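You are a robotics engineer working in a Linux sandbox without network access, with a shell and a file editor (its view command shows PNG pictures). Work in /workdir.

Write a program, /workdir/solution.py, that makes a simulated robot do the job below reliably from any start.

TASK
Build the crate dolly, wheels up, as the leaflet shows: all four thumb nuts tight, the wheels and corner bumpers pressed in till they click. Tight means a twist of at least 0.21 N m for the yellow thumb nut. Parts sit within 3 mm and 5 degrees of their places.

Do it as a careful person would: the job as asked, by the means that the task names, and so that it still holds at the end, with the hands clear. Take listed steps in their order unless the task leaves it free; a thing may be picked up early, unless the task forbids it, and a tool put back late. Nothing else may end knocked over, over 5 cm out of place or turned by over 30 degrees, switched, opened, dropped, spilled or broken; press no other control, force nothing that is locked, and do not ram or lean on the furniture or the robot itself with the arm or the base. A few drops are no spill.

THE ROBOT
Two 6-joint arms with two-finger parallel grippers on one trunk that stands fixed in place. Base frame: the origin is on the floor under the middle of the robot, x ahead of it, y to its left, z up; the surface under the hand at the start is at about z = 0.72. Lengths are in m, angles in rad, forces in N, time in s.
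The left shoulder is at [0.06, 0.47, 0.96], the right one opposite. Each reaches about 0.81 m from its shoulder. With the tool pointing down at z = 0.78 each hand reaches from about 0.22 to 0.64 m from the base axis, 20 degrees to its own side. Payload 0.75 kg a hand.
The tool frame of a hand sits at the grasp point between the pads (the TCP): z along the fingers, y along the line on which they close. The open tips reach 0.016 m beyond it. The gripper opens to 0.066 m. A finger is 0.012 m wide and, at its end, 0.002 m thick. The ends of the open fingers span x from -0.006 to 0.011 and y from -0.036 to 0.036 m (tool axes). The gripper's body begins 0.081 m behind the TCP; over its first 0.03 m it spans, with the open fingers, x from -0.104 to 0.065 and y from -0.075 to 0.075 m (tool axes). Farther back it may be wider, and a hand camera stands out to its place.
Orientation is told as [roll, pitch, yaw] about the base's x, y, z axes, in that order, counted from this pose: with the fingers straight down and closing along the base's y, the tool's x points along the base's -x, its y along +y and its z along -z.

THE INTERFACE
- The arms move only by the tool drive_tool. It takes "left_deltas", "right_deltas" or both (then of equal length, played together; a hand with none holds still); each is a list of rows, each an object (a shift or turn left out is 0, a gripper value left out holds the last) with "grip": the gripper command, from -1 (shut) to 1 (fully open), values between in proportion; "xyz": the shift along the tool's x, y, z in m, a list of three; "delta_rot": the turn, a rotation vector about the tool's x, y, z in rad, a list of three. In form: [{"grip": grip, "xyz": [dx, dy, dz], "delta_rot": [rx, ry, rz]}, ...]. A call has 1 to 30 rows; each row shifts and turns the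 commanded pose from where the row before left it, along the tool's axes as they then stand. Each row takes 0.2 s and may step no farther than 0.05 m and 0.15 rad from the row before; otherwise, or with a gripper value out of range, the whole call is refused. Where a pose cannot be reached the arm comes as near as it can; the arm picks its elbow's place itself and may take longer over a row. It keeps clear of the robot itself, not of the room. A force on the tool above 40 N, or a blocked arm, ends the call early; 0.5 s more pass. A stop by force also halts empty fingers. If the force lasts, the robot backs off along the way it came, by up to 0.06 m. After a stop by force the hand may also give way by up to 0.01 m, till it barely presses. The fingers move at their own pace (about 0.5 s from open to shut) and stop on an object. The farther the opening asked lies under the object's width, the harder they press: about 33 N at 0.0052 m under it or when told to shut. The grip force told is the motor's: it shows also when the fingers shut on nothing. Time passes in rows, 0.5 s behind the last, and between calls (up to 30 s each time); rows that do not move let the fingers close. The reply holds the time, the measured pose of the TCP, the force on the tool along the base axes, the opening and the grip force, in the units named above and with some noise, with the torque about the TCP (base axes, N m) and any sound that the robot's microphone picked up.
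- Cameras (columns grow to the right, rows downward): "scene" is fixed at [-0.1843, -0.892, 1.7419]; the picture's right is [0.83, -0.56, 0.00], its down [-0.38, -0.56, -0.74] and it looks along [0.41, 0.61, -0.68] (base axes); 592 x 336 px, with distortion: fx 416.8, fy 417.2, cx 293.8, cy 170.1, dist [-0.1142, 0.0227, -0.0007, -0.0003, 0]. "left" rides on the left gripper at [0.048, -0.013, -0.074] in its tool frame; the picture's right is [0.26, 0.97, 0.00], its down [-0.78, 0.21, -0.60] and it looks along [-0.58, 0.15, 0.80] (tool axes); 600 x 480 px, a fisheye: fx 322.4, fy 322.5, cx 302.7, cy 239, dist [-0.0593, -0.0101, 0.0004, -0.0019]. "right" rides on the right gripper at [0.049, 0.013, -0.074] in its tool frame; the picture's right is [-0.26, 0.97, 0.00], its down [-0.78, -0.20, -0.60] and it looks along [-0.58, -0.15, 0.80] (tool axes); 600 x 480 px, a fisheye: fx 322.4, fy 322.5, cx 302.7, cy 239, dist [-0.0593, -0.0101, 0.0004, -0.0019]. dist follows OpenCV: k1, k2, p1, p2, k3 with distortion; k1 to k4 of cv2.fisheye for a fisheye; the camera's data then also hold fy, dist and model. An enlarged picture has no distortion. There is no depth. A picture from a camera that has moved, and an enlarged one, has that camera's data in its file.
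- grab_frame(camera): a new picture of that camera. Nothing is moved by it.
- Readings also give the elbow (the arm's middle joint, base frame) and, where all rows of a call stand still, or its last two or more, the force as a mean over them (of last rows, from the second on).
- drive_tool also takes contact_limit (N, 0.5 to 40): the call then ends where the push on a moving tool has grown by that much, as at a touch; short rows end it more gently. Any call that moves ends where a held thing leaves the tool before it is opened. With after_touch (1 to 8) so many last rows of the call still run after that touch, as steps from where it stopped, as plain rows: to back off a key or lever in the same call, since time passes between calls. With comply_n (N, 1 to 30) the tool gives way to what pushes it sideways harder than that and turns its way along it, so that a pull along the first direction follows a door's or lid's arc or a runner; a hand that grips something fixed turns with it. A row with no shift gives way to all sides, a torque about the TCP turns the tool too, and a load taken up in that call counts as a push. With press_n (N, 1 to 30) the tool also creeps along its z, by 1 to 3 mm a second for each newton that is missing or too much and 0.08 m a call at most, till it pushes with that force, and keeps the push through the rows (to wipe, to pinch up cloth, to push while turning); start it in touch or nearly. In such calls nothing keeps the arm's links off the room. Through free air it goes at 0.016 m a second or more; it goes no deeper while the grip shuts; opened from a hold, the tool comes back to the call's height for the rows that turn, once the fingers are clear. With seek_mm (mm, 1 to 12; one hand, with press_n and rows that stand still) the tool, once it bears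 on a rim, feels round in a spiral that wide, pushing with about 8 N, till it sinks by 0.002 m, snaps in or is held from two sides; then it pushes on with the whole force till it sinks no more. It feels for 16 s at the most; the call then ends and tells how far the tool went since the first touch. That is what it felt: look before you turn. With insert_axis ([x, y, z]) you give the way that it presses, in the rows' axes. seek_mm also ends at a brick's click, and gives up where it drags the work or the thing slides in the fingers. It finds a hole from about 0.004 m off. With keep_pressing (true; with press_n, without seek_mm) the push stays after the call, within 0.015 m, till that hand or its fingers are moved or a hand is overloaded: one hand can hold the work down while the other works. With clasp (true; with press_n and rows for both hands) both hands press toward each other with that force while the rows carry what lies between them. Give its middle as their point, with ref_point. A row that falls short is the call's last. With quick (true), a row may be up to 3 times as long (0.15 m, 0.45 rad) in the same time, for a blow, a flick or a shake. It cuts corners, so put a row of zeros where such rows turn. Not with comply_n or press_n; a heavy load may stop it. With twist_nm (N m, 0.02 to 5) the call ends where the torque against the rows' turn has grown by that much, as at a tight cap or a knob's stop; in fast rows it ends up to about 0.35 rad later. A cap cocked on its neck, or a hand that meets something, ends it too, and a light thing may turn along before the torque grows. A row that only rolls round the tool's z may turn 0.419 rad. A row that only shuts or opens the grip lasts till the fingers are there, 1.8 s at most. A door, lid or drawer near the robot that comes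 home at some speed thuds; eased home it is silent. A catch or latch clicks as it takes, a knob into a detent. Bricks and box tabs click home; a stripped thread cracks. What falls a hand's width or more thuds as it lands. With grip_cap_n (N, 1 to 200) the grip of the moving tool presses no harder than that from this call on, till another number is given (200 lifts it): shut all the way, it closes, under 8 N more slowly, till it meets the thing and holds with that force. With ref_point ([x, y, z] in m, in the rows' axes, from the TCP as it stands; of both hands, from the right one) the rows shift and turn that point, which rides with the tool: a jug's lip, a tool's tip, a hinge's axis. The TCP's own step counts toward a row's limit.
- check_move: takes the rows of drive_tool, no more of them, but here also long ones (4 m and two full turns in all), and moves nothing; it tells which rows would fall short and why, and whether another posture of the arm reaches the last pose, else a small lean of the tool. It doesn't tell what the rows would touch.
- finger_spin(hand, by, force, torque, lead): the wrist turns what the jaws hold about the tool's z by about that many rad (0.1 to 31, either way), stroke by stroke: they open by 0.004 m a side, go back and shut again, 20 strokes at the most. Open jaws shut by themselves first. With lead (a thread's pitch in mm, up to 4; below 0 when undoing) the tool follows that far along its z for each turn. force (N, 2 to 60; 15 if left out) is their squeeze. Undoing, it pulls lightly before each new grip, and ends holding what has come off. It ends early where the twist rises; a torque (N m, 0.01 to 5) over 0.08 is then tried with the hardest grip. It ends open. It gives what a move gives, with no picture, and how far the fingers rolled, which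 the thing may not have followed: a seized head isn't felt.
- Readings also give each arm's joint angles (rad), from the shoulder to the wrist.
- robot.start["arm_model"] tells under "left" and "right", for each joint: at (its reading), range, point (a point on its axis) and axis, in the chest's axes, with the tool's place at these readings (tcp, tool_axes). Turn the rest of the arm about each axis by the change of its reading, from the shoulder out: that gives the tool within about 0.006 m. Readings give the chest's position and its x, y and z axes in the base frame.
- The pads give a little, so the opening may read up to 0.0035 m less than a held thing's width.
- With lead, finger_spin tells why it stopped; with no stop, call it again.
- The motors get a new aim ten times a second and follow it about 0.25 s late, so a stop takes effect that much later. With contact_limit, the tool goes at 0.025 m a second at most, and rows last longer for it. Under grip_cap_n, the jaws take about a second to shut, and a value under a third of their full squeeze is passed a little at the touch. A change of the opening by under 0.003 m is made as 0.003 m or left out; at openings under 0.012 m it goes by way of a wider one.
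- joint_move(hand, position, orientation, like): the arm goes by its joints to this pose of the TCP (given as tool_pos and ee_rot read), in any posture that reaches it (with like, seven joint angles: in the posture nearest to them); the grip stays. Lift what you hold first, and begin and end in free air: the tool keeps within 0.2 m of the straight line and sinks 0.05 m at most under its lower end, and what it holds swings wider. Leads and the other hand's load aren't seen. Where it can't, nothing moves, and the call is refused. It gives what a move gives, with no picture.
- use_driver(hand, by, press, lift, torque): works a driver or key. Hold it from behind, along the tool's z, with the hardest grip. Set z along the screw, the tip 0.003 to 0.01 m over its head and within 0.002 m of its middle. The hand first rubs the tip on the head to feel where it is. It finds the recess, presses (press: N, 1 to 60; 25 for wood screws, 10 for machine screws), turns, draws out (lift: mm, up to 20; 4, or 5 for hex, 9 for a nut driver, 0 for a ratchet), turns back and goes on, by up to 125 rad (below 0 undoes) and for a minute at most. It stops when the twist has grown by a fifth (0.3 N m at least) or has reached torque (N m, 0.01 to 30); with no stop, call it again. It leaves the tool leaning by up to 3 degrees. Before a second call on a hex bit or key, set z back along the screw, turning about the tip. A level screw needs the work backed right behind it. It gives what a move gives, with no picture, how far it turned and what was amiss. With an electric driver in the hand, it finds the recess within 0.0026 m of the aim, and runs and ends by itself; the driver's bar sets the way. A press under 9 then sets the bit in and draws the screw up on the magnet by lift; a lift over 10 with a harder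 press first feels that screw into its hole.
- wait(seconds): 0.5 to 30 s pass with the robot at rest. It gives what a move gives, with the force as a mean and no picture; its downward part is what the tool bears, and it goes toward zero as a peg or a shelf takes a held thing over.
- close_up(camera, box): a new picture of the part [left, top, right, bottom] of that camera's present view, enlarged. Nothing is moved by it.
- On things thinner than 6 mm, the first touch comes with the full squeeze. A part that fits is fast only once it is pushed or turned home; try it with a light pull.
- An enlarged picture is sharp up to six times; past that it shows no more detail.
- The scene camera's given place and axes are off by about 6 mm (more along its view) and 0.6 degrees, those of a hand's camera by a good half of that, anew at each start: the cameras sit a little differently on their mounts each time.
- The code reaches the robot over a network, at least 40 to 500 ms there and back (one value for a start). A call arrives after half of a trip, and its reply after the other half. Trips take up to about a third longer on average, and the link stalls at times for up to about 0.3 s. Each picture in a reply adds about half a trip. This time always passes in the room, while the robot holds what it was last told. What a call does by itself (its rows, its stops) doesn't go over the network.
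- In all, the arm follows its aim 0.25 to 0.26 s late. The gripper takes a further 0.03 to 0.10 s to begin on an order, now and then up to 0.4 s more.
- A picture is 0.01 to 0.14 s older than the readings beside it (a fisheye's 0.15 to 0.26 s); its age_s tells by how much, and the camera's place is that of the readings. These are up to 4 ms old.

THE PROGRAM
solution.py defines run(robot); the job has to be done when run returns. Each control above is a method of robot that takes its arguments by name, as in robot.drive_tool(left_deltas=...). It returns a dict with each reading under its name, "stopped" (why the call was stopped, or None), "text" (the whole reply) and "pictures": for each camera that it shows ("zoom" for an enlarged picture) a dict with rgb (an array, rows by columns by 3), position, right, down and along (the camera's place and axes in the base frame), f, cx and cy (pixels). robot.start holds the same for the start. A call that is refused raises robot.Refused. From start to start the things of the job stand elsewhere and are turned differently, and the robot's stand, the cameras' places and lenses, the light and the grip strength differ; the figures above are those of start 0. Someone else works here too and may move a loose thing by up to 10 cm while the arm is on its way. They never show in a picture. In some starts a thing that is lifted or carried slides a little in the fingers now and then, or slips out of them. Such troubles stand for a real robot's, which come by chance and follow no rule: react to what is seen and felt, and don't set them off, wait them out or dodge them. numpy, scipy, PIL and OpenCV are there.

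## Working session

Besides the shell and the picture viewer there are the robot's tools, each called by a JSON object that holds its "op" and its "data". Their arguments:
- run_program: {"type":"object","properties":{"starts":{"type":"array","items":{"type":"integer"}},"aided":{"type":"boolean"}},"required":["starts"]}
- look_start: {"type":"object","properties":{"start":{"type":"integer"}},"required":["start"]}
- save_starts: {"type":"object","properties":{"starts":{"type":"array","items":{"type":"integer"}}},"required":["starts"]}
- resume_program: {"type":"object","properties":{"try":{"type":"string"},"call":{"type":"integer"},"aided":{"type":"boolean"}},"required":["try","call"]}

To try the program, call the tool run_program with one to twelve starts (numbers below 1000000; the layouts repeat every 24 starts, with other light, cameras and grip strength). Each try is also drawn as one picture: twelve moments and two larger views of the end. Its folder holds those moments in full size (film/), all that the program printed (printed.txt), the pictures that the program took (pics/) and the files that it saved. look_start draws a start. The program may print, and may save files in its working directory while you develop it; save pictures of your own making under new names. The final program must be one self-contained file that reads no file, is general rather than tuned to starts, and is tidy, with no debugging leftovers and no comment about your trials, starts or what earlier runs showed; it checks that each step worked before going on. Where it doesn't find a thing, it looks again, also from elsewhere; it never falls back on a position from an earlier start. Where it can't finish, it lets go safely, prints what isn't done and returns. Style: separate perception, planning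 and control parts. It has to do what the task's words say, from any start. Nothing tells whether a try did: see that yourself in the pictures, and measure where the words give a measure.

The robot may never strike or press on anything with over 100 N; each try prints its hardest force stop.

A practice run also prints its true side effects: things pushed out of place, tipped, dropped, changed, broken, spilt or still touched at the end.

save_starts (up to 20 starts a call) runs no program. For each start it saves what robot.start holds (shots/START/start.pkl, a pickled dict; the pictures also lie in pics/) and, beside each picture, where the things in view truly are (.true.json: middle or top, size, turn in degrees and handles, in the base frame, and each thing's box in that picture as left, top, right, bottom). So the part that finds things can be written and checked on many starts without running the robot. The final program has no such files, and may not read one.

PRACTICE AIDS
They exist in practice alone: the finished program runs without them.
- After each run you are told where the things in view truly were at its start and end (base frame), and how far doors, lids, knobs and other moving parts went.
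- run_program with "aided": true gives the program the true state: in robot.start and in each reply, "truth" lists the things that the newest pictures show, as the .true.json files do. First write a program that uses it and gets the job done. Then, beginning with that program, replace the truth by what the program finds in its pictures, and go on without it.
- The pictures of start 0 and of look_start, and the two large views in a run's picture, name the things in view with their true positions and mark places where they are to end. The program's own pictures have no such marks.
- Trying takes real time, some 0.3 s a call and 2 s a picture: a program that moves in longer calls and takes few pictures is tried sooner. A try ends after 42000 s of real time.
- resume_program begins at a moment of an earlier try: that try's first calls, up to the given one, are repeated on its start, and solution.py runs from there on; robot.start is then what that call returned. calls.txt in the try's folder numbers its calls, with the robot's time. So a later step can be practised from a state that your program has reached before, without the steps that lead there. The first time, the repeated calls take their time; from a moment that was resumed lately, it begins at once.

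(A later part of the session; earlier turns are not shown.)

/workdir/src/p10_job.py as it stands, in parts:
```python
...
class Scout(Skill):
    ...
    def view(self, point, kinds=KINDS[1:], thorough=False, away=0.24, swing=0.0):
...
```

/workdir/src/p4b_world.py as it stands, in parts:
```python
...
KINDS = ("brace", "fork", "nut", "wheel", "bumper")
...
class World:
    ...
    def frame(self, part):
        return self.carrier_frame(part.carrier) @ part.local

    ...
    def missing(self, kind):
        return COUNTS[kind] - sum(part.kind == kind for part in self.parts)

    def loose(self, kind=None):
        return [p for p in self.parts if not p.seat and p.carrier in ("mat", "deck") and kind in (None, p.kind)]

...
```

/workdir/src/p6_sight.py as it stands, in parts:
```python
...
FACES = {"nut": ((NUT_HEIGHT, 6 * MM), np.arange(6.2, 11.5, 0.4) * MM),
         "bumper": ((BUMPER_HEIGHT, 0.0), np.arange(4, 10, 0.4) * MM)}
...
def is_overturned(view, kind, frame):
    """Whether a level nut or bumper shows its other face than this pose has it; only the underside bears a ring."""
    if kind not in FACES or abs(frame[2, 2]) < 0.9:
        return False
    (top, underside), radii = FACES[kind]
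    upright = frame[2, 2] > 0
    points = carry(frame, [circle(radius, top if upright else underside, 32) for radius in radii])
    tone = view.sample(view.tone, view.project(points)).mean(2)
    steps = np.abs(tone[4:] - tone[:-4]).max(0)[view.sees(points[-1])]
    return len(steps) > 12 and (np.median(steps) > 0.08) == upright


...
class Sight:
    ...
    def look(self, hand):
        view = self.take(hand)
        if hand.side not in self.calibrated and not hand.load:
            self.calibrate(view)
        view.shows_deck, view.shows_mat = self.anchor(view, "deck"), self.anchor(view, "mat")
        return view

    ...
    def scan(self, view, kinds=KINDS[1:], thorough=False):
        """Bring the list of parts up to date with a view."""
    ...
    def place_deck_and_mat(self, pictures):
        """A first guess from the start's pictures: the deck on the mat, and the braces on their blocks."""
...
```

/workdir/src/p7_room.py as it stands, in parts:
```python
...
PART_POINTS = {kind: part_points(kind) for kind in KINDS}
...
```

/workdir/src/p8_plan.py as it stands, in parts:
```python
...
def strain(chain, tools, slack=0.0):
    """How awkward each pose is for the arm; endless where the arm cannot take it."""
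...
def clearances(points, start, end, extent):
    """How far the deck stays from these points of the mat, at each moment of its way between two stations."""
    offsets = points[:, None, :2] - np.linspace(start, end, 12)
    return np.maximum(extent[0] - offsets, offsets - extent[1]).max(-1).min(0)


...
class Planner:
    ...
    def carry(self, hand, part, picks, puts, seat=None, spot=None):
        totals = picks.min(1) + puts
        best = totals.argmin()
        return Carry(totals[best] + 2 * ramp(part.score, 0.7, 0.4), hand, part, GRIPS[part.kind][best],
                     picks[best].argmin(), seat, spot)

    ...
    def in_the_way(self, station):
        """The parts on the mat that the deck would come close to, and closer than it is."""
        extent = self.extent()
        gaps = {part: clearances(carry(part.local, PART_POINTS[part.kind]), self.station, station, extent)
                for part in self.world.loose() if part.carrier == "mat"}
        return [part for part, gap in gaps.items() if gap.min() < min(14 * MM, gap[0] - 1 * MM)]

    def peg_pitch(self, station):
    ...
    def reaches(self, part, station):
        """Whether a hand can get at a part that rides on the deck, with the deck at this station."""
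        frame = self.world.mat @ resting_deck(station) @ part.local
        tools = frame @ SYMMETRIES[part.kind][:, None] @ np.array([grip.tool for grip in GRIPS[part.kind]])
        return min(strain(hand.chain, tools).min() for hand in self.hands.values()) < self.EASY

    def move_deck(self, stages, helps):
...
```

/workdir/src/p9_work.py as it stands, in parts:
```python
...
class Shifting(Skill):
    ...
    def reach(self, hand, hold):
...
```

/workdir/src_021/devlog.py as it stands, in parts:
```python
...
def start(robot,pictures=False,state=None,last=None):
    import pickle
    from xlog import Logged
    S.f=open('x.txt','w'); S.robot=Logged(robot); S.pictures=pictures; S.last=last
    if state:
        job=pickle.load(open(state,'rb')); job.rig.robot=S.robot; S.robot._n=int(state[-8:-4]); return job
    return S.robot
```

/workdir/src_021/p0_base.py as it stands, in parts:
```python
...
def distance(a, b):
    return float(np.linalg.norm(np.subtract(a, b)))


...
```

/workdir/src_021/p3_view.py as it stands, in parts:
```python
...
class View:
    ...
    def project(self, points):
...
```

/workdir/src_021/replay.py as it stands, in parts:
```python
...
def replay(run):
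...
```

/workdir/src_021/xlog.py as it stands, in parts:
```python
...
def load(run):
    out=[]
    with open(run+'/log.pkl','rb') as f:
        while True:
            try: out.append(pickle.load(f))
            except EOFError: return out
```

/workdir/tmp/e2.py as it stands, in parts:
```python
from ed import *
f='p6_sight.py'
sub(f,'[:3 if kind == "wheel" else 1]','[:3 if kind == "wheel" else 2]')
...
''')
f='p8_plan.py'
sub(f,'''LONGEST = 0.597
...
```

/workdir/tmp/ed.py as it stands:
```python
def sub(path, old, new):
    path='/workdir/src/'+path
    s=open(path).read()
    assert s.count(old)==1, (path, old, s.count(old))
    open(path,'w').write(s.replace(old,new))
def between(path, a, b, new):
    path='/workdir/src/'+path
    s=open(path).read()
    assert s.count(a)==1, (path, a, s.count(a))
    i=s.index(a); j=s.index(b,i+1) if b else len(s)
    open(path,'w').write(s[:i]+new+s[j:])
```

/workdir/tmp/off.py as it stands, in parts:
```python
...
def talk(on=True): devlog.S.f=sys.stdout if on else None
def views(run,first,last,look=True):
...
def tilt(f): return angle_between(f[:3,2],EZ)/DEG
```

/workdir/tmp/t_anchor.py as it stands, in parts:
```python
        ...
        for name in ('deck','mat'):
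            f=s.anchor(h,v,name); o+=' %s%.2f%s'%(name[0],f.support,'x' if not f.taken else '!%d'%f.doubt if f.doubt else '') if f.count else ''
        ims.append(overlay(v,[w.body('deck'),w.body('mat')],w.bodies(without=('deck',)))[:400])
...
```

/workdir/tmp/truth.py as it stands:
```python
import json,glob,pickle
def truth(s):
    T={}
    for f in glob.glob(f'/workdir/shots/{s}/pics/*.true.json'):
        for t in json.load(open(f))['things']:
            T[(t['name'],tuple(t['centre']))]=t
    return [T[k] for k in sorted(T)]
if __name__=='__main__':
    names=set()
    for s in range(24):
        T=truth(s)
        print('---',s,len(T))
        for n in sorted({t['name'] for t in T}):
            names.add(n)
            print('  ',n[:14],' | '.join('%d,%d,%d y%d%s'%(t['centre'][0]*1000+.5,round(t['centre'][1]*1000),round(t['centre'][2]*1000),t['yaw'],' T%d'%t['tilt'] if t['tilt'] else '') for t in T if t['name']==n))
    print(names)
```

```bash
cd /workdir/tmp; (python3 t_plan.py 0 1 2 3 4 5 > a.txt &) ; python3 t_plan.py 6 7 8 9 10 11 3:18 4:19 1:13 > b.txt; sleep 5; cat a.txt b.txt | sed -e 's/ f[lr][0-9]*//g' | cut -c1-420
```

```text
0 (0, 0) 6s n32 top862 [2, 4, 4, 4, 4] Rbr:n0/0 Rbr:f31/31 Rfo:fr8/8 Lfo:fl15/16 Lfo:nl0/0 Rfo:nr0/0 Lnu:nl0/0 Rnu:nr7/8 <<-50,22 p8>> Lnu:fl1/1 Rnu:fr14/11 Rwh:fr0/1 Lwh:fl46/44!8 Rwh:nr39/49!10 Lwh:nl40/49!10 Lbu:fl0/1 Rbu:fr7/8 <<40,0 p8>> Lbu:nl2/0 Rbu:nr15/24
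1 (0, -0.05) 6s n32 top861 [2, 4, 4, 4, 4] Rbr:n0/0 Rbr:f24/24 Rfo:fr0/0 Lfo:nl0/0 Rfo:nr1/0 Lfo:fl24/24 Rnu:fr5/8 Lnu:nl7/8 Rnu:nr9/8 <<-50,55 p8>> Lnu:fl12/11 Rwh:fr1/1 Lwh:fl45/44!9 Rwh:nr41/49!10 Lwh:nl40/49!10 Lbu:fl1/1 Rbu:fr4/1 <<40,0 p8>> Rbu:nr8/0 Lbu:nl6/12
2 (0, 0) 5s n32 top863 [2, 3, 4, 4, 4] Rbr:n0/0 Rbr:f31/31 Rfo:fr0/0 Lfo:fl16/16 Lfo:nl1/0 MISSING fork Lnu:nl1/0 Rnu:nr1/0 <<-50,22 p8>> Lnu:fl1/1 Rnu:fr8/7 Lwh:fl0/1 Rwh:fr1/1 Rwh:nr1/1 Lwh:nl35/54!10 Rbu:fr0/1 Lbu:fl1/1 <<40,0 p8>> Lbu:nl10/12 Rbu:nr13/12
3 (0.05, 0.05) 7s n34 top862 [2, 4, 4, 4, 4] Lbr:n8/8 Rbr:@d-12,-9016/16 Rfo:@m60,-3850/0 <<-94,-22 p8>> Rbr:f16/16 Rfo:fr0/2 Lfo:fl1/2 Lfo:nl1/2 Rfo:nr8/8 Rnu:fr1/2 Lnu:fl1/2 Lnu:nl4/2 Rnu:nr15/44 Rwh:fr0/2 Rwh:nr25/28 Lwh:fl45/43!7 Lwh:nl40/48!10 Lbu:fl0/2 Rbu:fr1/2 <<40,0 p8>> Lbu:nl1/0 Rbu:nr5/8
4 (0, 0.05) 6s n32 top850 [2, 4, 4, 4, 4] Lbr:n0/0 Lbr:f31/31 Lfo:fl8/8 Rfo:fr16/16 Rfo:nr1/0 Lfo:nl1/0 Rnu:nr2/0 Lnu:nl12/12 <<-50,-11 p8>> Rnu:fr1/1 Lnu:fl7/11 Rwh:fr24/29 Lwh:fl44/44!7 Rwh:nr39/49!10 Lwh:nl40/49!10 Lbu:fl0/1 Rbu:fr4/1 <<40,0 p8>> Rbu:nr9/8 Lbu:nl10/12
5 (0.1, 0.05) 6s n32 top866 [2, 4, 3, 4, 5] Lbr:n24/24 Rbr:@d-12,-9024/24!6 <<-94,22 p8>> Lbr:f24/24 Lfo:fl0/2 Rfo:fr16/16 Rfo:nr0/2 Lfo:nl8/8 Lnu:fl7/6 Rnu:nr1/2 Lnu:nl9/6 MISSING nut Rwh:fr1/15 Rwh:nr15/2 Lwh:fl40/48!9 Lwh:nl45/43!10 Lbu:fl0/2 Rbu:fr5/16 <<40,0 p8>> Rbu:nr1/0 Lbu:nl14/12
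6 (0.05, -0.1) 6s n33 top866 [2, 4, 4, 4, 4] Rbr:n0/0 Rbr:f24/24 Rfo:fr8/8 Lfo:nl16/16 Rfo:nr13/12 <<-94,-11 p8>> Lfo:fl24/24 Rnu:fr0/2 Rnu:nr1/2 Lnu:nl12/10 Rnu:fl29/30 Rwh:fr0/2 Lwh:fl15/15 Lwh:nl40/48!9 Rwh:@m105,-32835/55!13 Rwh:nr0/2 Rbu:fr0/2 Lbu:fl14/16 <<40,0 p8>> Lbu:nl0/0 Rbu:nr8/8
7 (0.05, 0.05) 7s n36 top862 [2, 4, 4, 4, 4] Lbr:n8/8 Lnu:@m-20,3853/0 Lnu:@m60,2754/8 Rbr:@d-12,-9016/16 Rfo:@m-20,-3850/0 <<-94,0 p8>> Lbr:f24/24 Rfo:fr0/2 Lfo:fl0/2 Rfo:nr0/2 Lfo:nl8/8 Lnu:fl0/2 Rnu:fr6/6 Lnu:nl0/2 Rnu:nr1/2 Lwh:fl0/2 Rwh:fr0/2 Lwh:nl39/48!10 Rwh:nr40/48!10 Lbu:fl0/2 Rbu:fr1/8 <<40,0 p8>> Rbu:nr11/12 Lbu:nl9/12
8 (0.05, -0.05) 7s n35 top861 [2, 4, 4, 4, 4] Rbr:n0/0 Lfo:@d-14,10024/24 Rbr:@d-12,-9024/24 Lfo:@m-100,33024/24 <<-94,55 p8>> Rbr:f16/16 Lfo:fl0/2 Rfo:fr0/2 Lfo:nl2/2 Rfo:nr0/2 Rnu:fr1/2 Lnu:fl7/6 Lnu:nl0/2 Rnu:nr12/30 Rwh:fr1/2 Lwh:fl39/48!8 Lwh:nl41/48!10 Rwh:nr40/48!10 Lbu:fl0/2 Rbu:fr1/2 <<40,0 p8>> Lbu:nl2/0 Rbu:nr7/8
9 (0, 0) 6s n32 top866 [2, 4, 4, 4, 4] Rbr:n0/0 Rbr:f31/31 Rfo:fr8/8 Lfo:fl16/16 Lfo:nl0/0 Rfo:nr1/0 Rnu:nr1/0 Lnu:nl8/8 <<-72,0 p8>> Rnu:fr1/1 Lnu:fl12/11 Rwh:fr0/1 Rwh:nr1/1 Lwh:fl44/44!7 Lwh:nl40/49!10 Lbu:fl2/1 Rbu:fr1/1 <<40,0 p8>> Lbu:nl5/0 Rbu:nr12/12
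10 (0.1, -0.1) 7s n37 top867 [2, 4, 5, 4, 4] Rbr:n0/0 Rbr:@d-12,-4016/16 <<-94,22 p8>> Rbr:f8/8 Rfo:fr0/2 Lfo:nl0/2 Rfo:nr12/12 Lfo:fl31/31 Lnu:nl9/13 Rnu:fr1/2 Rnu:nr34/37 <<-94,-55 p8>> Lnu:@m-140,2201/0 Rnu:fl24/22 Rwh:fr1/2 Rwh:nr15/2 Lwh:nl30/15 <<-135,22 p8>> Lwh:@m15,32850/40!10 Lwh:fl0/15 Rbu:fr3/8 Lbu:fl12/12 <<40,0 p8>> Rbu:nr8/8 Lbu:nl16/16
11 (0, 0) 6s n32 top863 [2, 4, 4, 4, 4] Rbr:n0/0 Rbr:f31/31 Rfo:fr8/8 Lfo:fl16/16 Lfo:nl0/0 Rfo:nr1/0 Rnu:nr6/0 Lnu:nl12/12 <<-50,22 p8>> Rnu:fr7/7 Lnu:fl12/11 Lwh:fl0/1 Rwh:fr0/1 Lwh:nl40/49!10 Rwh:nr40/49!10 Lbu:fl0/1 Rbu:fr1/1 <<40,0 p8>> Rbu:nr1/0 Lbu:nl4/12
3 (0.1, 0.1) 7s n34 top867 [2, 4, 4, 4, 4] Lbr:n16/16 Lbr:@d-12,4031/31 <<-94,-11 p8>> Lbr:f16/16 Lfo:fl1/2 Rfo:fr16/16 Lfo:nl8/8 Rfo:nr24/24 Lnu:fl1/2 Rnu:nr1/2 Lnu:nl4/2 <<-135,-55 p8>> STUCK nut['far right'][array([ 175., -407.,   -2.])] Rwh:fr0/0 Lwh:fl45/45!8 <<-50,0 p8>> Rwh:nr41/14!7 Lwh:nl45/44!10 Lbu:fl12/11 Rbu:fr11/23 <<40,0 p8>> Rbu:nr1/0 Lbu:nl7/8
4 (0.1, -0.05) 7s n35 top850 [2, 4, 4, 4, 4] Rbr:n8/8 Rbr:@d-12,-4031/31 <<-94,0 p8>> Rbr:f16/16 Rfo:fr1/2 Rfo:nr0/2 Lfo:nl1/2 Lfo:fl23/24 Rnu:fr1/2 Rnu:nr2/2 Lnu:nl7/6 <<-135,55 p8>> Lnu:fl7/12 Rwh:fr29/25 Lwh:fl44/45!7 <<-50,11 p8>> Lwh:nl51/39!9 Rwh:nr44/44!10 Rbu:fr10/11 Lbu:fl24/23 <<40,0 p8>> Rbu:nr5/12 Lbu:nl30/31
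1 (0, -0.1) 7s n34 top866 [2, 4, 4, 4, 4] Rbr:f8/8 Rbr:n0/0 Rfo:fr0/0 Rfo:nr1/0 Lfo:nl8/8 <<-94,22 p-8>> Lfo:fl8/8 Rnu:fr5/2 Lnu:fl15/15 Lnu:nl8/6 Rnu:nr8/6 Rwh:fr1/2 Lwh:fl45/43!8 Rwh:@m105,-32849/40!13 Rwh:nr0/2 Lwh:@d-14,2040/48!13 Rwh:nl2/2 Lbu:fl1/2 Rbu:fr4/2 <<40,0 p-8>> Rbu:nr8/0 Lbu:nl6/12
```

```bash
cd /workdir/tmp; cat > e4.py <<'EOF'
from ed import *
f='p8_plan.py'
sub(f,'''        """The parts on the mat that the deck would come close to, and closer than it is."""
        extent = self.extent()
        gaps = {part: clearances(carry(part.local, PART_POINTS[part.kind]), self.station, station, extent)
                for part in self.world.loose() if part.carrier == "mat"}
        return [part for part, gap in gaps.items() if gap.min() < min(14 * MM, gap[0] - 1 * MM)]
''','''        """The parts on the mat that the deck would come too close to, and those that it would take out of reach."""
        def hinders(part):
            if part.carrier == "deck":
                return self.reaches(part, self.station) and not self.reaches(part, station)
            gaps = clearances(carry(part.local, PART_POINTS[part.kind]), self.station, station, extent)
            return gaps.min() < min(14 * MM, gaps[0] - 1 * MM)

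        extent = self.extent()
        return [part for part in self.world.loose() if hinders(part)]
''')
sub(f,'''        return min(strain(hand.chain, tools).min() for hand in self.hands.values()) < self.EASY
''','''        return any(np.isfinite(strain(hand.chain, tools)[np.abs(tools[..., 2, 1]) < 0.25]).any()
                   for hand in self.hands.values())
''')
EOF
python3 e4.py; cat > mk_lay.py <<'EOF'
from off import *
for lay in range(24):
    run='020_start%d'%lay if lay>=12 else '021_start%d'%(48+lay)
    f=sorted(glob.glob('/workdir/runs/%s/s[0-9]*.pkl'%run))[0]
    job=pickle.load(open(f,'rb')); w=job.world
    parts=[(p.kind,p.local) for p in w.parts]
    print(lay,f[-25:],w.mat[:2,3]*1000,[len(w.loose(k)) for k in KINDS])
    pickle.dump((None,parts),open('layout%d.pkl'%lay,'wb'))
EOF
python3 mk_lay.py; (python3 t_plan.py 0 1 2 3 4 5 6 7 8 9 10 11 > a.txt &) ; python3 t_plan.py 12 13 14 15 16 17 18 19 20 21 22 23 > b.txt; sleep 8; cat a.txt b.txt | sed -e 's/ f[lr][0-9]*//g' -e 's/ [LR][a-z][a-z]:[nf][lr]\?[0-9]*\/[0-9]*\(![0-9]*\)\?/./g' | cut -c1-300
```

```text
0 uns/021_start48/s0036.pkl [436.2 -29.4] [2, 4, 4, 4, 4]
1 uns/021_start49/s0036.pkl [440.4 -81.4] [2, 4, 4, 4, 4]
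2 uns/021_start50/s0036.pkl [440.2 -25.5] [2, 4, 4, 4, 4]
3 uns/021_start51/s0036.pkl [491.8  20.8] [2, 4, 4, 4, 4]
4 uns/021_start52/s0036.pkl [442.4  21.1] [2, 4, 4, 4, 4]
5 uns/021_start53/s0036.pkl [538.8  17.2] [2, 4, 3, 4, 4]
6 uns/021_start54/s0036.pkl [ 497.6 -122.8] [2, 4, 4, 4, 4]
7 uns/021_start55/s0036.pkl [497.3  24.2] [2, 4, 4, 4, 4]
8 uns/021_start56/s0036.pkl [492.8 -81. ] [2, 4, 4, 4, 4]
9 uns/021_start57/s0036.pkl [442.3 -30.2] [2, 4, 4, 4, 4]
10 uns/021_start58/s0036.pkl [ 537.1 -128.9] [2, 4, 4, 4, 4]
11 uns/021_start59/s0036.pkl [449.3 -37.4] [2, 4, 4, 4, 4]
12 uns/020_start12/s0036.pkl [494.8  22.3] [2, 4, 4, 4, 4]
13 uns/020_start13/s0036.pkl [ 448.3 -127.4] [2, 4, 4, 4, 4]
14 uns/020_start14/s0036.pkl [541.3  30.4] [2, 4, 4, 3, 4]
15 uns/020_start15/s0036.pkl [495.2  20. ] [2, 4, 4, 4, 4]
16 uns/020_start16/s0036.pkl [491.1  23.1] [2, 4, 4, 4, 4]
17 uns/020_start17/s0036.pkl [448.3 -30.9] [2, 4, 4, 4, 4]
18 uns/020_start18/s0036.pkl [547.4  72.6] [2, 3, 4, 4, 4]
19 uns/020_start19/s0036.pkl [539.2 -79. ] [2, 4, 4, 4, 4]
20 uns/020_start20/s0036.pkl [440.5  22.9] [2, 4, 4, 4, 4]
21 uns/020_start21/s0036.pkl [483.5 -29.2] [2, 4, 4, 4, 4]
22 uns/020_start22/s0036.pkl [499.4 -79.1] [2, 4, 4, 4, 4]
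23 uns/020_start23/s0036.pkl [495.2 -30.7] [2, 4, 4, 4, 4]
0 (0, 0) 6s n32 top862 [2, 4, 4, 4, 4]........ <<-50,22 p8>>........ <<40,0 p8>>..
1 (0, -0.05) 6s n32 top861 [2, 4, 4, 4, 4]......... <<-50,55 p8>>....... <<40,0 p8>>..
2 (0, 0) 6s n32 top865 [2, 4, 4, 4, 4]........ <<-50,22 p8>>........ <<40,0 p8>>..
3 (0.05, 0.05) 7s n34 top862 [2, 4, 4, 4, 4]. Rbr:@d-12,-9016/16 Rfo:@m20,-3850/0 <<-94,-22 p8>>............... <<40,0 p8>>..
4 (0, 0.05) 6s n32 top850 [2, 4, 4, 4, 4]........ <<-50,-11 p8>>........ <<40,0 p8>>..
5 (0.1, 0.05) 6s n33 top866 [2, 4, 3, 4, 4]. Rbr:@m0,-3858/8 <<-94,22 p8>> Rbr:@d-12,-408/8!10........ MISSING nut...... <<40,0 p8>>..
6 (0.05, -0.1) 6s n33 top866 [2, 4, 4, 4, 4]..... <<-94,-11 p8>>........ Rwh:@m105,-32835/55!13... <<40,0 p8>>..
7 (0.05, 0.05) 7s n36 top862 [2, 4, 4, 4, 4]. Lnu:@m-20,3851/0 Lnu:@m20,2750/0 Rbr:@d-12,-9016/16 Rfo:@m60,-3850/0 <<-94,0 p8>>............... <<40,0 p8>>..
8 (0.05, -0.05) 8s n35 top861 [2, 4, 4, 4, 4]. Lfo:@d-14,10024/24 Rbr:@d-12,-9024/24 Lfo:@m-100,33024/24 <<-94,55 p8>>............... <<40,0 p8>>..
9 (0, 0) 6s n32 top866 [2, 4, 4, 4, 4]........ <<-72,0 p8>>........ <<40,0 p8>>..
10 (0.1, -0.1) 6s n37 top867 [2, 4, 4, 4, 4]. Rbr:@d-12,-4016/16 <<-94,22 p8>>........ <<-94,-55 p8>> Lnu:@m-140,2200/0.... <<-135,22 p8>> Lwh:@m15,32850/40!10... <<40,0 p8>>..
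11 (0, 0) 6s n32 top863 [2, 4, 4, 4, 4]........ <<-50,22 p8>>........ <<40,0 p8>>..
12 (0.05, 0.05) 6s n33 top866 [2, 4, 4, 4, 4]. Rbr:@m0,-3858/8 <<-94,-22 p8>>............... <<40,0 p8>>..
13 (0, -0.1) 6s n32 top919 [2, 4, 3, 4, 4]..... <<-94,33 p-8>>.... MISSING nut... Lwh:@d-14,2040/48!13... <<40,0 p-8>>..
14 (0.1, 0.05) 5s n33 top863 [2, 4, 4, 3, 4]. Rbr:@d-12,-9024/24!6 <<-94,22 p8>>........ <<-94,-55 p8>>.... MISSING wheel.. <<40,0 p8>>..
15 (0.05, 0.05) 7s n34 top850 [2, 4, 4, 4, 4]. Rbr:@m0,-3850/0 <<-94,-22 p8>> Rbr:@d-12,00/2!9............... <<40,0 p8>>..
16 (0.05, 0.05) 7s n35 top866 [2, 4, 4, 4, 4]. Rbr:@d-12,-9016/16 Rfo:@m-100,-3850/0 Rfo:@m60,-38512/12 <<-94,-22 p8>>............... <<40,0 p8>>..
17 (0, 0) 6s n32 top850 [2, 4, 4, 4, 4]........ <<-50,22 p8>>........ <<40,0 p8>>..
18 (0.1, 0.1) 6s n36 top868 [2, 3, 4, 4, 4]. Lnu:@m-100,3300/0 Lbr:@d-12,4031/31 <<-94,-11 p8>>.... MISSING fork... <<-135,-55 p8>>... <<-50,0 p8>>.... <<40,0 p8>>..
19 (0.1, -0.05) 6s n35 top864 [2, 4, 4, 4, 4]. Rbr:@d-12,-4031/31 <<-94,0 p8>>........ <<-135,55 p8>>... <<-50,11 p8>>.... <<40,0 p8>>..
20 (0, 0.05) 7s n32 top848 [2, 4, 4, 4, 4]........ <<-50,-11 p8>>........ <<40,0 p8>>..
21 (0.05, 0) 8s n36 top867 [2, 4, 4, 4, 4]. Lwh:@m20,3852/0 Lbr:@d-12,9016/16 Lfo:@m-140,3300/0 Lnu:@m100,3850/0 <<-94,0 p8>>............... <<40,0 p8>>..
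22 (0.05, -0.05) 8s n35 top861 [2, 4, 4, 4, 4]. Lfo:@m-100,3851/0 Lfo:@m-20,38516/16 Rbr:@d-12,024/24 <<-94,55 p8>>............... <<40,0 p8>>..
23 (0.05, 0) 8s n35 top849 [2, 4, 4, 4, 4]. Lbr:@d-12,9016/16 Lnu:@m-100,3300/0 Lfo:@m-60,3851/0 <<-94,22 p8>>............... <<40,0 p8>>..
```

```bash
cd /workdir; for s in 13 14 18; do echo == $s; grep -E "ADMIT|SEARCH|FORGET|TROUBLE" runs/020_start$s/x.txt | head -32 | cut -c1-90 | awk '{printf "%s | ", $0} END {print ""}'; done; cat tmp/truth.py; ls shots/14 shots/14/pics
```

```text
== 13
5 ADMIT fork 0.55 [ 396.4 -390.6  726. ] tilt 0 | 5 ADMIT fork 0.59 [ 396.3 -390.4  726.3] tilt 0 | 5 ADMIT nut 0.72 [ 386.1 -458.5  725.7] tilt 0 | 5 ADMIT wheel 0.77 [ 466.5 -460.9  751.3] tilt 89 | 5 ADMIT wheel 0.51 [ 556.7 -460.5  751.9] tilt 90 | 7 ADMIT bumper 0.69 [ 302.6 -497.3  726.9] tilt 0 | 9 ADMIT nut 0.58 [ 490.3 -555.4  724.5] tilt 34 | 15 ADMIT fork 0.41 [ 522.9 -391.7  726.2] tilt 0 | 15 ADMIT wheel 0.51 [ 556.9 -462.   751.6] tilt 91 | 15 ADMIT bumper 0.83 [ 579.4 -541.4  726.7] tilt 1 | 22 ADMIT fork 0.48 [519.2 129.3 726.9] tilt 1 | 22 ADMIT wheel 0.65 [554.8 186.8 745.1] tilt 0 | 22 ADMIT bumper 0.89 [552.5 264.7 726. ] tilt 0 | 24 ADMIT nut 0.58 [244.8 140.5 719.6] tilt 1 | 24 ADMIT wheel 0.71 [376.7 206.  745.5] tilt 0 | 26 ADMIT bumper 0.96 [300.  286.2 723.3] tilt 1 | 28 ADMIT fork 0.40 [398.8 289.  722.6] tilt 11 | 30 ADMIT fork 0.47 [396.6 289.8 726.7] tilt 11 | 30 ADMIT nut 0.58 [626.6 353.5 719.3] tilt 1 | 32 ADMIT fork 0.47 [395.9 290.8 726.1] tilt 9 | 32 ADMIT fork 0.49 [518.3 131.9 726.4] tilt 0 | 32 ADMIT fork 0.47 [395.9 290.  727.2] tilt 10 | 32 ADMIT fork 0.49 [518.7 131.8 726.1] tilt 0 | 34 ADMIT fork 0.50 [518.8 131.6 726. ] tilt 1 | 181 TROUBLE something is in the way of the hand | 796 TROUBLE stopped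 in row 2 (right hand): the held thing left the tool; the commanded pos | 977 TROUBLE the fingers did not close on the bumper | 991 TROUBLE the fingers did not close on the bumper | 1005 TROUBLE the fingers did not close on the bumper | 1019 TROUBLE the fingers did not close on the bumper | 1030 TROUBLE the fingers did not close on the bumper | 1042 TROUBLE the fingers did not close on the bumper | 
== 14
5 ADMIT fork 0.49 [ 489.2 -233.7  726.6] tilt 1 | 5 ADMIT nut 0.63 [ 476.6 -301.4  726.1] tilt 0 | 5 ADMIT wheel 0.75 [ 557.2 -307.2  751.3] tilt 89 | 7 ADMIT bumper 0.91 [ 446.5 -364.   726.5] tilt 0 | 15 ADMIT fork 0.52 [ 497.3 -241.   726.4] tilt 0 | 15 ADMIT fork 0.42 [ 624.2 -242.2  726.4] tilt 1 | 15 ADMIT nut 0.68 [ 425.7 -436.8  719.5] tilt 1 | 15 ADMIT bumper 0.81 [ 755.9 -338.   720.3] tilt 1 | 17 ADMIT fork 0.55 [ 623.9 -241.6  726.2] tilt 0 | 22 ADMIT fork 0.52 [482.7 285.7 726.8] tilt 0 | 22 ADMIT nut 0.79 [520.2 355.3 726.1] tilt 0 | 26 ADMIT nut 0.69 [434.6 415.9 726.1] tilt 1 | 28 ADMIT wheel 0.78 [462.2 493.1 737.6] tilt 0 | 30 ADMIT bumper 0.88 [612.  512.3 718.1] tilt 0 | 32 ADMIT fork 0.49 [608.9 290.3 725.6] tilt 0 | 32 ADMIT wheel 0.67 [697.  432.6 745.7] tilt 1 | 32 ADMIT bumper 0.79 [697.1 349.9 726.8] tilt 3 | 36 SEARCH wheel 0 | 77 ADMIT wheel 0.73 [ 653.8 -296.9  750.5] tilt 89 | 446 TROUBLE the far left nut does not go on | 521 TROUBLE something is in the way of the hand | 768 TROUBLE the deck is not where it was | 
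== 18
5 ADMIT fork 0.47 [ 498.8 -194.9  725.7] tilt 0 | 5 ADMIT wheel 0.60 [ 568.  -267.7  750.4] tilt 89 | 5 ADMIT wheel 0.59 [ 658.4 -269.3  751.3] tilt 89 | 7 ADMIT nut 0.57 [ 474.1 -246.9  725.8] tilt 1 | 11 ADMIT nut 0.49 [ 503.  -391.6  719.9] tilt 0 | 13 ADMIT bumper 0.67 [ 594.6 -365.7  721.7] tilt 15 | 15 ADMIT fork 0.47 [ 499.1 -196.9  726.5] tilt 0 | 15 ADMIT fork 0.38 [ 626.  -198.6  726.3] tilt 0 | 15 ADMIT bumper 0.82 [ 594.8 -366.3  723.5] tilt 16 | 17 ADMIT bumper 0.79 [ 680.4 -383.6  718.1] tilt 0 | 22 ADMIT fork 0.50 [613.9 329.8 727.4] tilt 1 | 22 ADMIT bumper 0.97 [628.  458.9 726.7] tilt 0 | 22 ADMIT bumper 0.84 [532.5 438.7 727.3] tilt 0 | 24 ADMIT nut 0.79 [348.1 401.3 719.9] tilt 0 | 24 ADMIT nut 0.71 [351.4 204.5 719.5] tilt 0 | 30 ADMIT wheel 0.83 [635.1 568.2 738.1] tilt 0 | 32 ADMIT wheel 0.76 [696.9 393.4 745.2] tilt 1 | 36 SEARCH fork 0 | 40 ADMIT fork 0.38 [402.3 473.2 727. ] tilt 2 | 127 TROUBLE something is in the way of the hand | 134 TROUBLE something is in the way of the hand | 139 TROUBLE something is in the way of the hand | 143 SEARCH brace 0 | 146 FORGET wheel [ 654.3 -260.4  749.8] | 158 ADMIT brace 0.45 [ 575.1 -323.4  738.1] tilt 70 | 158 SEARCH wheel 0 | 
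import json,glob,pickle
def truth(s):
    T={}
    for f in glob.glob(f'/workdir/shots/{s}/pics/*.true.json'):
        for t in json.load(open(f))['things']:
            T[(t['name'],tuple(t['centre']))]=t
    return [T[k] for k in sorted(T)]
if __name__=='__main__':
    names=set()
    for s in range(24):
        T=truth(s)
        print('---',s,len(T))
        for n in sorted({t['name'] for t in T}):
            names.add(n)
            print('  ',n[:14],' | '.join('%d,%d,%d y%d%s'%(t['centre'][0]*1000+.5,round(t['centre'][1]*1000),round(t['centre'][2]*1000),t['yaw'],' T%d'%t['tilt'] if t['tilt'] else '') for t in T if t['name']==n))
    print(names)
shots/14:
pics
start.pkl

shots/14/pics:
000_left.json
000_left.png
000_left.true.json
000_right.json
000_right.png
000_right.true.json
000_scene.json
000_scene.png
000_scene.true.json
```

```bash
cd /workdir/tmp; cat ../src/replay.py; cat t_scan.py; cat tr.sh; ./tr.sh 021 2>/dev/null | cut -c1-200 | head -70
```

```text
"""development: look at the pictures of a logged run again"""
import sys,time,pickle,glob,os,json
from p6_sight import *
from dev import overlay,montage
from xlog import load
cv2.setNumThreads(1)
np.set_printoptions(precision=1,suppress=True,linewidth=220)
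class Fake: pass
def pic(f):
    p=json.load(open(f[:-4]+'.json')); p['rgb']=cv2.imread(f)[:,:,::-1].copy(); return p
def replay(run):
    d=glob.glob(f'/workdir/runs/{run}')[0]; log=load(d); fs=sorted(glob.glob(d+'/pics/*.png'))
    r=Fake(); r.start=log[0][3]
    for f in fs[:3]: r.start['pictures'][os.path.basename(f)[4:-4]]=pic(f)
    rig=Rig(r); w=World(rig.belief); s=Sight(rig,w)
    def frames():
        k=3
        for n,name,kw,rep,t in log[1:]:
            if name in('grab_frame','close_up'):
                f=fs[k]; k+=1
                if kw['camera']!='scene' and name=='grab_frame': yield n,rig.hands[kw['camera']],pic(f)
            elif 'left_width' in rep: rig.read(rep)
    return r,rig,w,s,frames()
def begin(r,rig,w,s):
    vs=[s.take(rig.hands[c],r.start['pictures'][c]) for c in SIDES]
    sc,D=find_deck(vs+[View(r.start['pictures']['scene'])])
    rig.belief.place('deck',D,[.015,.015,.0003,.001,.001,.04]); rig.belief.place('mat',D@inverse(DECK_HOME),[.003,.003,.0003,.0005,.0005,.005])
    C=rig.belief.covariance; a,b=rig.belief.slots['deck'],rig.belief.slots['mat']
    T=np.diag([1,1,0,0,0,1.])@C[a,a]; C[b,b]+=T; C[a,b]=C[b,a]=T
    for y in (-.172,.172): w.parts.append(Part('brace','mat',pose((BLOCK_X,y,BLOCK_HEIGHT))))
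    return vs
import sys; sys.path.insert(0,'/workdir/src')
from replay import *
from truth import truth
OFF={0:(0,0),2:(0,0),9:(0,0),11:(0,0),17:(0,0),1:(0,-.05),4:(0,.05),20:(0,.05),13:(0,-.1),3:(.05,.05),7:(.05,.05),12:(.05,.05),15:(.05,.05),16:(.05,.05),21:(.05,0),23:(.05,0),8:(.05,-.05),22:(.05,-.05),6:(.05,-.1),5:(.1,.05),14:(.1,.05),18:(.1,.1),19:(.1,-.05),10:(.1,-.1)}
for st in map(int,sys.argv[1:]):
    r,rig,w,s,frames=replay(f'017_start{st}'); begin(r,rig,w,s); done=set(); t=time.time(); ims=[]
    for n,h,p in frames:
        v=s.take(h,p)
        if h.side not in done: f=s.calibrate(h,v); done.add(h.side)
        for name in ('deck','mat'): f=s.anchor(h,v,name)
        s.scan(v)
        ims.append(overlay(v,w.bodies(without=('deck',)),[w.body('deck')])[:400])
    M=pose((.441+OFF[st%24][0],-.03+OFF[st%24][1],.726))@inverse(w.mat); T=truth(st%24); o=''; used=set()
    for k in KINDS:
        o+=' | '+k
        for p in w.loose(k):
            F=M@w.frame(p); c=carry(F,MIDDLES[k]); tilt=math.degrees(math.acos(np.clip(F[2,2],-1,1)))
            m=[(np.linalg.norm(np.array(x['centre'])-c),i) for i,x in enumerate(T) if k in x['name'].replace('wheel fork','fork')]
            e=min(m); 
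            if e[0]<.02:
                used.add(e[1]); x=T[e[1]]; o+=' %.2f/%.0f'%(p.score,e[0]*1000)
                if k=='fork':
                    dy=wrapped(math.atan2(F[1,0],F[0,0])-(x['yaw']+180)*DEG)/DEG
                    if abs(dy)>3: o+='YAW%.0f'%dy
                if k!='wheel' and abs(tilt-x['tilt'])>4: o+='T%.0f(%.0f)'%(tilt,x['tilt'])
            else: o+=' %.2f@%d,%d,%dT%.0f'%(p.score,*(c*1000),tilt)
    print(st,'%.0fs'%(time.time()-t),[len(w.loose(k)) for k in KINDS],o,'MISSED',[(x['name'],x['centre']) for i,x in enumerate(T) if i not in used],flush=True)
    pickle.dump((w.mat,[(p.kind,p.local) for p in w.parts]),open(f'/workdir/tmp/layout{st%24}.pkl','wb'))
    pickle.dump(ims,open('/workdir/tmp/ims.pkl','wb'))
#!/bin/bash
# troubles of a run, each with the step before it
for d in /workdir/runs/$1*; do echo "== ${d##*_} wall $(python3 -c "
import sys; sys.path.insert(0,'/workdir/src')
from xlog import load
print(int(load('$d')[-1][4]))")"; awk '/ STEP /{s=$0; sub(/^[0-9]+ STEP /,"",s); sub(/ grip.*to /," > ",s); sub(/ cost.*/,"",s); gsub(/\[[^]]*\]/,"",s); n=$1; if(s=="None")print $1,"None"} /TROUBLE/{t=$0; sub(/^[0-9]+ TROUBLE /,"",t); sub(/stopped in row [0-9]+ \([a-z]+ hand\): /,"S:",t); print n"-"$1, substr(s,1,36), "|", substr(t,1,42); s=""} /SEARCH|FORGET/{print substr($0,1,50)}' $d/x.txt; done
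== start48 wall 4038
615-668 carry left nut  > far left | the far left nut does not go on
671 SEARCH nut 0
674-677 carry left nut  > far left | the nut lies otherwise than it seemed
700-860 fasten left nut far left | the far left nut is not on its seat
860 SEARCH nut 0
909 SEARCH nut 1
959 SEARCH nut 2
1009 SEARCH nut 3
1059 None
1059 None
1059 None
1059 None
== start49 wall 2111
167-211 carry left fork  > far left | something is in the way of the hand
450-471 fasten left nut far left | the arm cannot go there
471-483 fasten left nut far left | the arm cannot go there
483-496 fasten left nut far left | the arm cannot go there
496-509 fasten left nut far left | the arm cannot go there
509-518 fasten left nut far left | the arm cannot go there
518-528 fasten left nut far left | the arm cannot go there
528-541 fasten left nut far left | the arm cannot go there
541-553 fasten left nut far left | the arm cannot go there
553-562 fasten left nut far left | the arm cannot go there
== start50 wall 3826
622-750 fasten right nut far right | S:the held thing left the tool; the comman
== start51 wall 4898
== start52 wall 9007
152-201 carry right fork  > far right | something is in the way of the hand
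152-203  | the fork has slid too far in the hand
428-471 carry left nut  > near left | the near left nut is not on its seat
471 SEARCH nut 0
500-641 fasten left nut near left | the near left nut is not on its seat
641 SEARCH nut 0
692 SEARCH nut 1
742 SEARCH nut 2
792 SEARCH nut 3
842-898 carry left nut  > near left | the near left nut does not go on
906-955 carry left nut  > near left | the near left nut does not go on
963-1016 carry left nut  > near left | the near left nut does not go on
1019-1039 carry right nut  > near left | something is in the way of the hand
1048-1097 carry left nut  > near left | the near left nut does not go on
== start53 wall 5155
36 SEARCH nut 0
263-267 carry left fork  > near left | the fork is no longer there
267 SEARCH fork 0
294 SEARCH nut 1
632-671 carry right nut  > near right | the deck is not where it was
687-720 carry right nut  > near right | the deck is not where it was
754-847 fasten right nut near right | the deck is not where it was
870-889 carry left nut  > near left | the deck is not where it was
906-919 carry left nut  > near left | the deck is not where it was
936-981 carry left nut  > near left | the near left nut does not go on
== start54 wall 3055
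633-684 carry left nut  > far left | the arm cannot go there
687 SEARCH nut 0
738 SEARCH nut 1
786 SEARCH nut 2
817 None
821 None
823-829 carry right nut  > far left | the nut lies otherwise than it seemed
829 None
832 None
== start55 wall 1336
181-185 carry left brace  > far | the brace is no longer there
185 SEARCH brace 0
356-372 fasten right nut far right | the arm cannot go there
372-384 fasten right nut far right | the arm cannot go there
384-397 fasten right nut far right | the arm cannot go there
397-410 fasten right nut far right | the arm cannot go there
```

```bash
cd /workdir/tmp; cat > t_survey.py <<'EOF'
from off import *
from replay import replay
import p6_sight
def survey(run):
    r,rig,w,s,frames=replay(run); t=time.process_time()
    s.place_deck_and_mat(r.start['pictures']); flips=[]
    old=p6_sight.is_overturned
    p6_sight.is_overturned=lambda *a:(old(*a) and not flips.append(a[1]))
    for n,h,p in frames:
        if n>36: break
        r.grab_frame=lambda camera:{'pictures':{camera:p}}
        s.scan(s.look(h))
    p6_sight.is_overturned=old
    print(run,'%.0fs'%(time.process_time()-t),[len(w.loose(k)) for k in KINDS],flips,' '.join('%s%.2f%s'%(p.kind[0],p.score,'T%.0f'%tilt(p.local) if p.kind!='wheel' and tilt(p.local)>5 else '') for p in sorted(w.parts,key=lambda p:KINDS.index(p.kind))[2:]),flush=True)
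for a in sys.argv[1:]: survey(a)
EOF
(python3 t_survey.py $(for s in $(seq 48 59); do echo 021_start$s; done) > a.txt 2>&1 &); python3 t_survey.py $(for s in $(seq 12 23); do echo 020_start$s; done) > b.txt 2>&1; sleep 10; cat a.txt b.txt
```

```text
021_start48 11s [2, 4, 4, 4, 4] [] f0.55 f0.49 f0.49 f0.47 n0.81 n0.66 n0.66 n0.76 w0.77 w0.76 w0.77 w0.79 b0.93 b0.75T19 b0.88 b0.97
021_start49 11s [2, 4, 4, 4, 4] [] f0.55 f0.62 f0.52 f0.55 n0.81 n0.84 n0.74 n0.67 w0.76 w0.76 w0.81 w0.75 b0.94 b0.80T15 b0.94 b0.95T8
021_start50 10s [2, 4, 4, 4, 4] [] f0.57 f0.42 f0.69 f0.45 n0.80 n0.79 n0.76 n0.77 w0.77 w0.57 w0.50 w0.73 b0.92 b0.95 b0.93 b0.93
021_start51 10s [2, 4, 4, 4, 4] [] f0.52 f0.58 f0.60 f0.43 n0.74 n0.80T33 n0.75 n0.58 w0.78 w0.66 w0.70 w0.71 b0.92T8 b0.94 b0.93 b0.85
021_start52 11s [2, 4, 4, 4, 4] [] f0.58 f0.56 f0.55 f0.45 n0.75 n0.79 n0.61 n0.78T7 w0.82 w0.65 w0.66 w0.74 b0.94 b0.86T16 b0.85 b0.82
021_start53 11s [2, 4, 3, 4, 4] [] f0.57 f0.59 f0.48 f0.56 n0.82 n0.62 n0.80 w0.76 w0.75 w0.78 w0.68 b0.96 b0.90 b0.96 b0.94
021_start54 11s [2, 4, 4, 4, 4] [] f0.59 f0.57 f0.46 f0.45 n0.80 n0.78 n0.68 n0.60 w0.75 w0.83 w0.59 w0.79 b0.96 b0.86 b0.90 b0.74
021_start55 12s [2, 4, 4, 4, 4] [] f0.51 f0.49 f0.55 f0.46 n0.73 n0.63 n0.60 n0.68 w0.73 w0.74 w0.71 w0.74 b0.79 b0.85T12 b0.96 b0.89
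021_start56 10s [2, 4, 4, 4, 4] [] f0.60 f0.53 f0.51 f0.52 n0.80 n0.80T36 n0.77 n0.84 w0.78 w0.85 w0.77 w0.81 b0.89T9 b0.96 b0.97 b0.97
021_start57 10s [2, 4, 4, 4, 4] [] f0.55 f0.61 f0.63 f0.54 n0.79 n0.73 n0.77 n0.84 w0.74 w0.60 w0.82 w0.87 b0.87 b0.96 b0.97 b0.94
021_start58 11s [2, 4, 4, 4, 4] [] f0.50 f0.50 f0.50 f0.51 n0.73 n0.71 n0.80 n0.74 w0.76 w0.67 w0.85 w0.63 b0.94 b0.90T11 b0.94 b0.83
021_start59 12s [2, 4, 4, 4, 4] ['nut'] f0.50 f0.70 f0.47 f0.48 n0.89 n0.83T180 n0.65 n0.64 w0.76 w0.81 w0.54 w0.79 b0.90 b0.98 b0.84T12 b0.92
020_start12 11s [2, 4, 4, 4, 4] ['nut'] f0.63 f0.52 f0.44 f0.45 n0.75 n0.72 n0.58T179 n0.75 w0.74 w0.61 w0.76 w0.67 b0.95 b0.92T10 b0.86 b0.90
020_start13 11s [2, 4, 4, 4, 4] [] f0.65 f0.50 f0.48T9 f0.50 n0.72 n0.71T34 n0.66 n0.71 w0.60 w0.77 w0.76 w0.79 b0.96 b0.94 b0.96 b0.96
020_start14 11s [2, 4, 4, 3, 4] [] f0.51 f0.54 f0.51 f0.49 n0.74 n0.67 n0.78 n0.71 w0.75 w0.77 w0.73 b0.91 b0.88 b0.88 b0.90
020_start15 10s [2, 4, 4, 4, 4] [] f0.47 f0.54 f0.57 f0.51 n0.77 n0.65 n0.76 n0.83 w0.80 w0.81 w0.86 w0.81 b0.95 b0.92 b0.69 b0.72T7
020_start16 10s [2, 4, 4, 4, 4] [] f0.58 f0.52 f0.55 f0.52 n0.76 n0.79 n0.72 n0.84 w0.69 w0.68 w0.78 w0.82 b0.96 b0.97T9 b0.89 b0.91
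020_start17 10s [2, 4, 4, 4, 4] [] f0.54 f0.55 f0.57 f0.51 n0.83 n0.74 n0.74 n0.80 w0.75 w0.73 w0.82 w0.81 b0.95 b0.95 b0.96 b0.97
020_start18 9s [2, 3, 4, 4, 4] [] f0.47 f0.44 f0.56 n0.73 n0.72 n0.80 n0.71 w0.58 w0.59 w0.83 w0.83 b0.83T16 b0.82 b0.97 b0.97
020_start19 11s [2, 4, 4, 4, 4] [] f0.60 f0.62 f0.75 f0.51 n0.85 n0.46 n0.71 n0.70 w0.76 w0.83 w0.74 w0.81 b0.83 b0.96 b0.81 b0.95
020_start20 10s [2, 4, 4, 4, 4] [] f0.54 f0.49 f0.57T8 f0.51 n0.80 n0.77T35 n0.62 n0.80 w0.76 w0.84 w0.86 w0.80 b0.94 b0.95 b0.96 b0.98
020_start21 10s [2, 4, 4, 4, 4] [] f0.54 f0.56 f0.48 f0.48 n0.85 n0.74 n0.65 n0.62T5 w0.78 w0.66 w0.67 w0.75 b0.93 b0.95T10 b0.91 b0.95
020_start22 12s [2, 4, 4, 4, 4] [] f0.57 f0.55 f0.66 f0.51 n0.78 n0.79 n0.74 n0.84 w0.77 w0.81 w0.87 w0.77 b0.95 b0.93T11 b0.96 b0.95
020_start23 11s [2, 4, 4, 4, 4] [] f0.69 f0.61 f0.47 f0.45 n0.83 n0.87 n0.74 n0.70 w0.79 w0.76 w0.69 w0.71 b0.91 b0.91 b0.91 b0.90
```

```bash
cd /workdir/tmp; cat > t_c.py <<'EOF'
from off import *
from replay import replay
import p6_sight
ims=[]
def survey(run):
    r,rig,w,s,frames=replay(run)
    s.place_deck_and_mat(r.start['pictures'])
    old=p6_sight.is_overturned
    def spy(view,kind,frame):
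        o=old(view,kind,frame)
        if o:
            c=view.project(frame[:3,3]).astype(int); print(run,n,frame[:3,3]*1000,tilt(frame),distance(view.eye,frame[:3,3]),c)
            im=cv2.resize(view.rgb[max(0,c[1]-40):c[1]+40,max(0,c[0]-40):c[0]+40,::-1],(400,400),interpolation=cv2.INTER_CUBIC); ims.append(im); ims.append(cv2.resize(view.rgb[:,:,::-1],(500,400)))
        return o
    p6_sight.is_overturned=spy
    for n,h,p in frames:
        if n>36: break
        r.grab_frame=lambda camera:{'pictures':{camera:p}}
        s.scan(s.look(h))
    p6_sight.is_overturned=old
survey('021_start59'); survey('020_start12')
cv2.imwrite('a.png',np.vstack([np.hstack(ims[k:k+2]) for k in range(0,len(ims),2)]))
EOF
python3 t_c.py
```

```text
021_start59 15 [ 601.6 -432.6  727. ] 3.545382132927269 0.34066695007737186 [208 292]
020_start12 26 [397.8 515.8 719.7] 0.8928034621966098 0.32719140395439383 [473 222]
```

View /workdir/tmp/a.png

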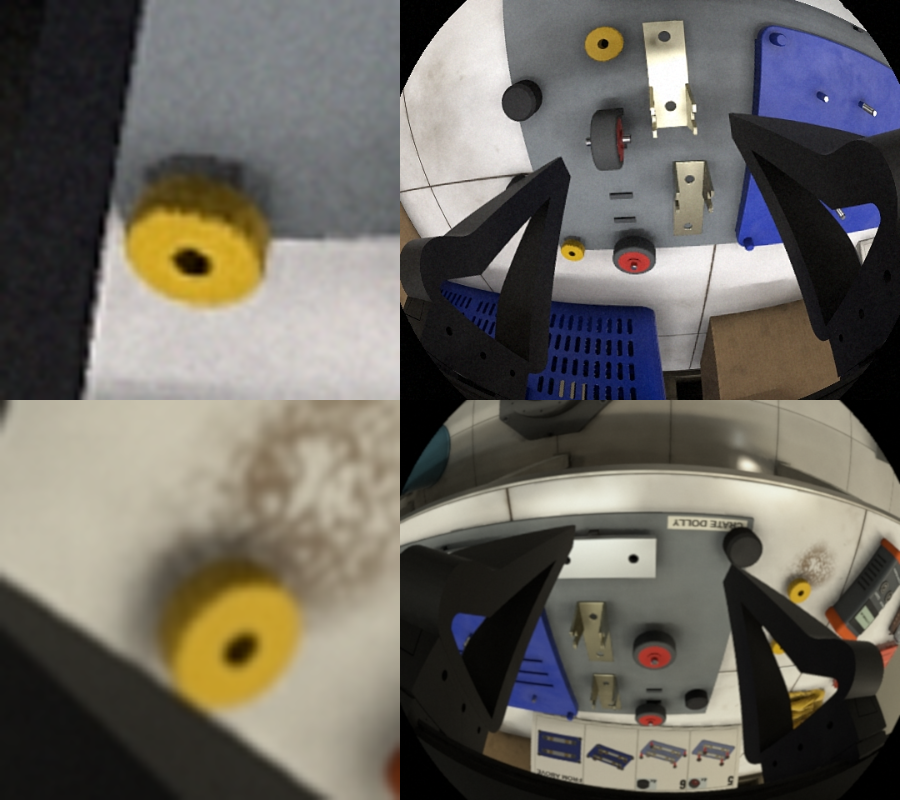

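```bash
cd /workdir/tmp; python3 - <<'EOF'
from ed import *
sub('p6_sight.py','if kind not in FACES or abs(frame[2, 2]) < 0.9:','if kind not in FACES or abs(frame[2, 2]) < 0.9 or distance(frame[:3, 3], view.eye) > 0.24:')
EOF
./tr.sh 021 2>/dev/null | sed -n '/start5[6-9]/,$p' | cut -c1-120 | head -60
cat > t_d.py <<'EOF'
from off import *
def go(run,a,b,kind):
    print('==',run,kind)
    for n,job,v in views(run,a,b):
        if not hasattr(job,'x'):
            job.x=1; print('missing',job.world.missing(kind))
        t=time.process_time(); k=len(job.world.parts); talk()
        job.sight.scan(v,[kind],True) ; talk(False)
        print(n,'%.1fs'%(time.process_time()-t),'missing',job.world.missing(kind))
        if job.world.missing(kind)<=0: break
for a in sys.argv[1:]:
    a=a.split(':'); go('021_start'+a[0],int(a[1]),int(a[2]),a[3])
EOF
python3 t_d.py 48:672:674:nut 48:861:880:nut 52:472:480:nut 52:642:660:nut 54:688:740:nut 2>&1 | grep -v refit
```

```text
== start56 wall 3992
199-203 carry right fork  > near right | the fork is no longer there
203 SEARCH fork 0
== start57 wall 400
64-82 carry right brace  > far | S:the held thing left the tool; the comman
82 SEARCH brace 0
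90 FORGET fork [507.1 227.  725. ]
96 FORGET fork [387.5 228.4 725.4]
102 SEARCH fork 0
130 None
134 None
136 None
138 None
== start58 wall 2150
185-202 carry left fork  > far left | S:the held thing left the tool; the comman
202 SEARCH fork 0
438-540 fasten right nut near left | the deck is not where it was
549-554 fasten left nut near left | the deck is not where it was
561-566 fasten left nut near left | the deck is not where it was
573-576 fasten right nut near left | the deck is not where it was
585-588 fasten right nut near left | the deck is not where it was
597-602 fasten left nut near left | the deck is not where it was
609-613 fasten right nut near left | the deck is not where it was
622-626 fasten left nut near left | the deck is not where it was
633-636 fasten left nut near left | the deck is not where it was
== start59 wall 888
67-128 carry right brace  > far | the far brace does not go on
131 SEARCH brace 0
183 None
189 None
193 None
197 None
== 021_start48 nut
missing 1
   OVERTURNED nut [407.4  37.2 744.1] 1.00
 ADMIT nut 0.75 [406.2  37.9 765.2] tilt 178 []
674 0.1s missing 0
== 021_start48 nut
missing 1
   OVERTURNED nut [447.   52.7 751.8] 0.99
863 0.4s missing 1
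   OVERTURNED nut [446.1  53.6 751.3] 1.00
865 0.4s missing 1
867 0.3s missing 1
869 0.3s missing 1
 ADMIT nut 0.69 [444.2  53.6 752.8] tilt 3 ['far left']
871 0.3s missing 0
== 021_start52 nut
missing 1
   OVERTURNED nut [351.2 135.6 739.1] 1.00
 ADMIT nut 0.71 [351.9 135.2 759.3] tilt 180 []
474 0.2s missing 0
== 021_start52 nut
missing 1
 ADMIT nut 0.73 [408.9 101.8 750.1] tilt 1 ['near left']
644 0.1s missing 0
== 021_start54 nut
missing 1
   OVERTURNED nut [452.3 -42.5 771.6] 1.00
 ADMIT nut 0.54 [454.2 -44.4 790.3] tilt 179 []
690 0.4s missing 0
```

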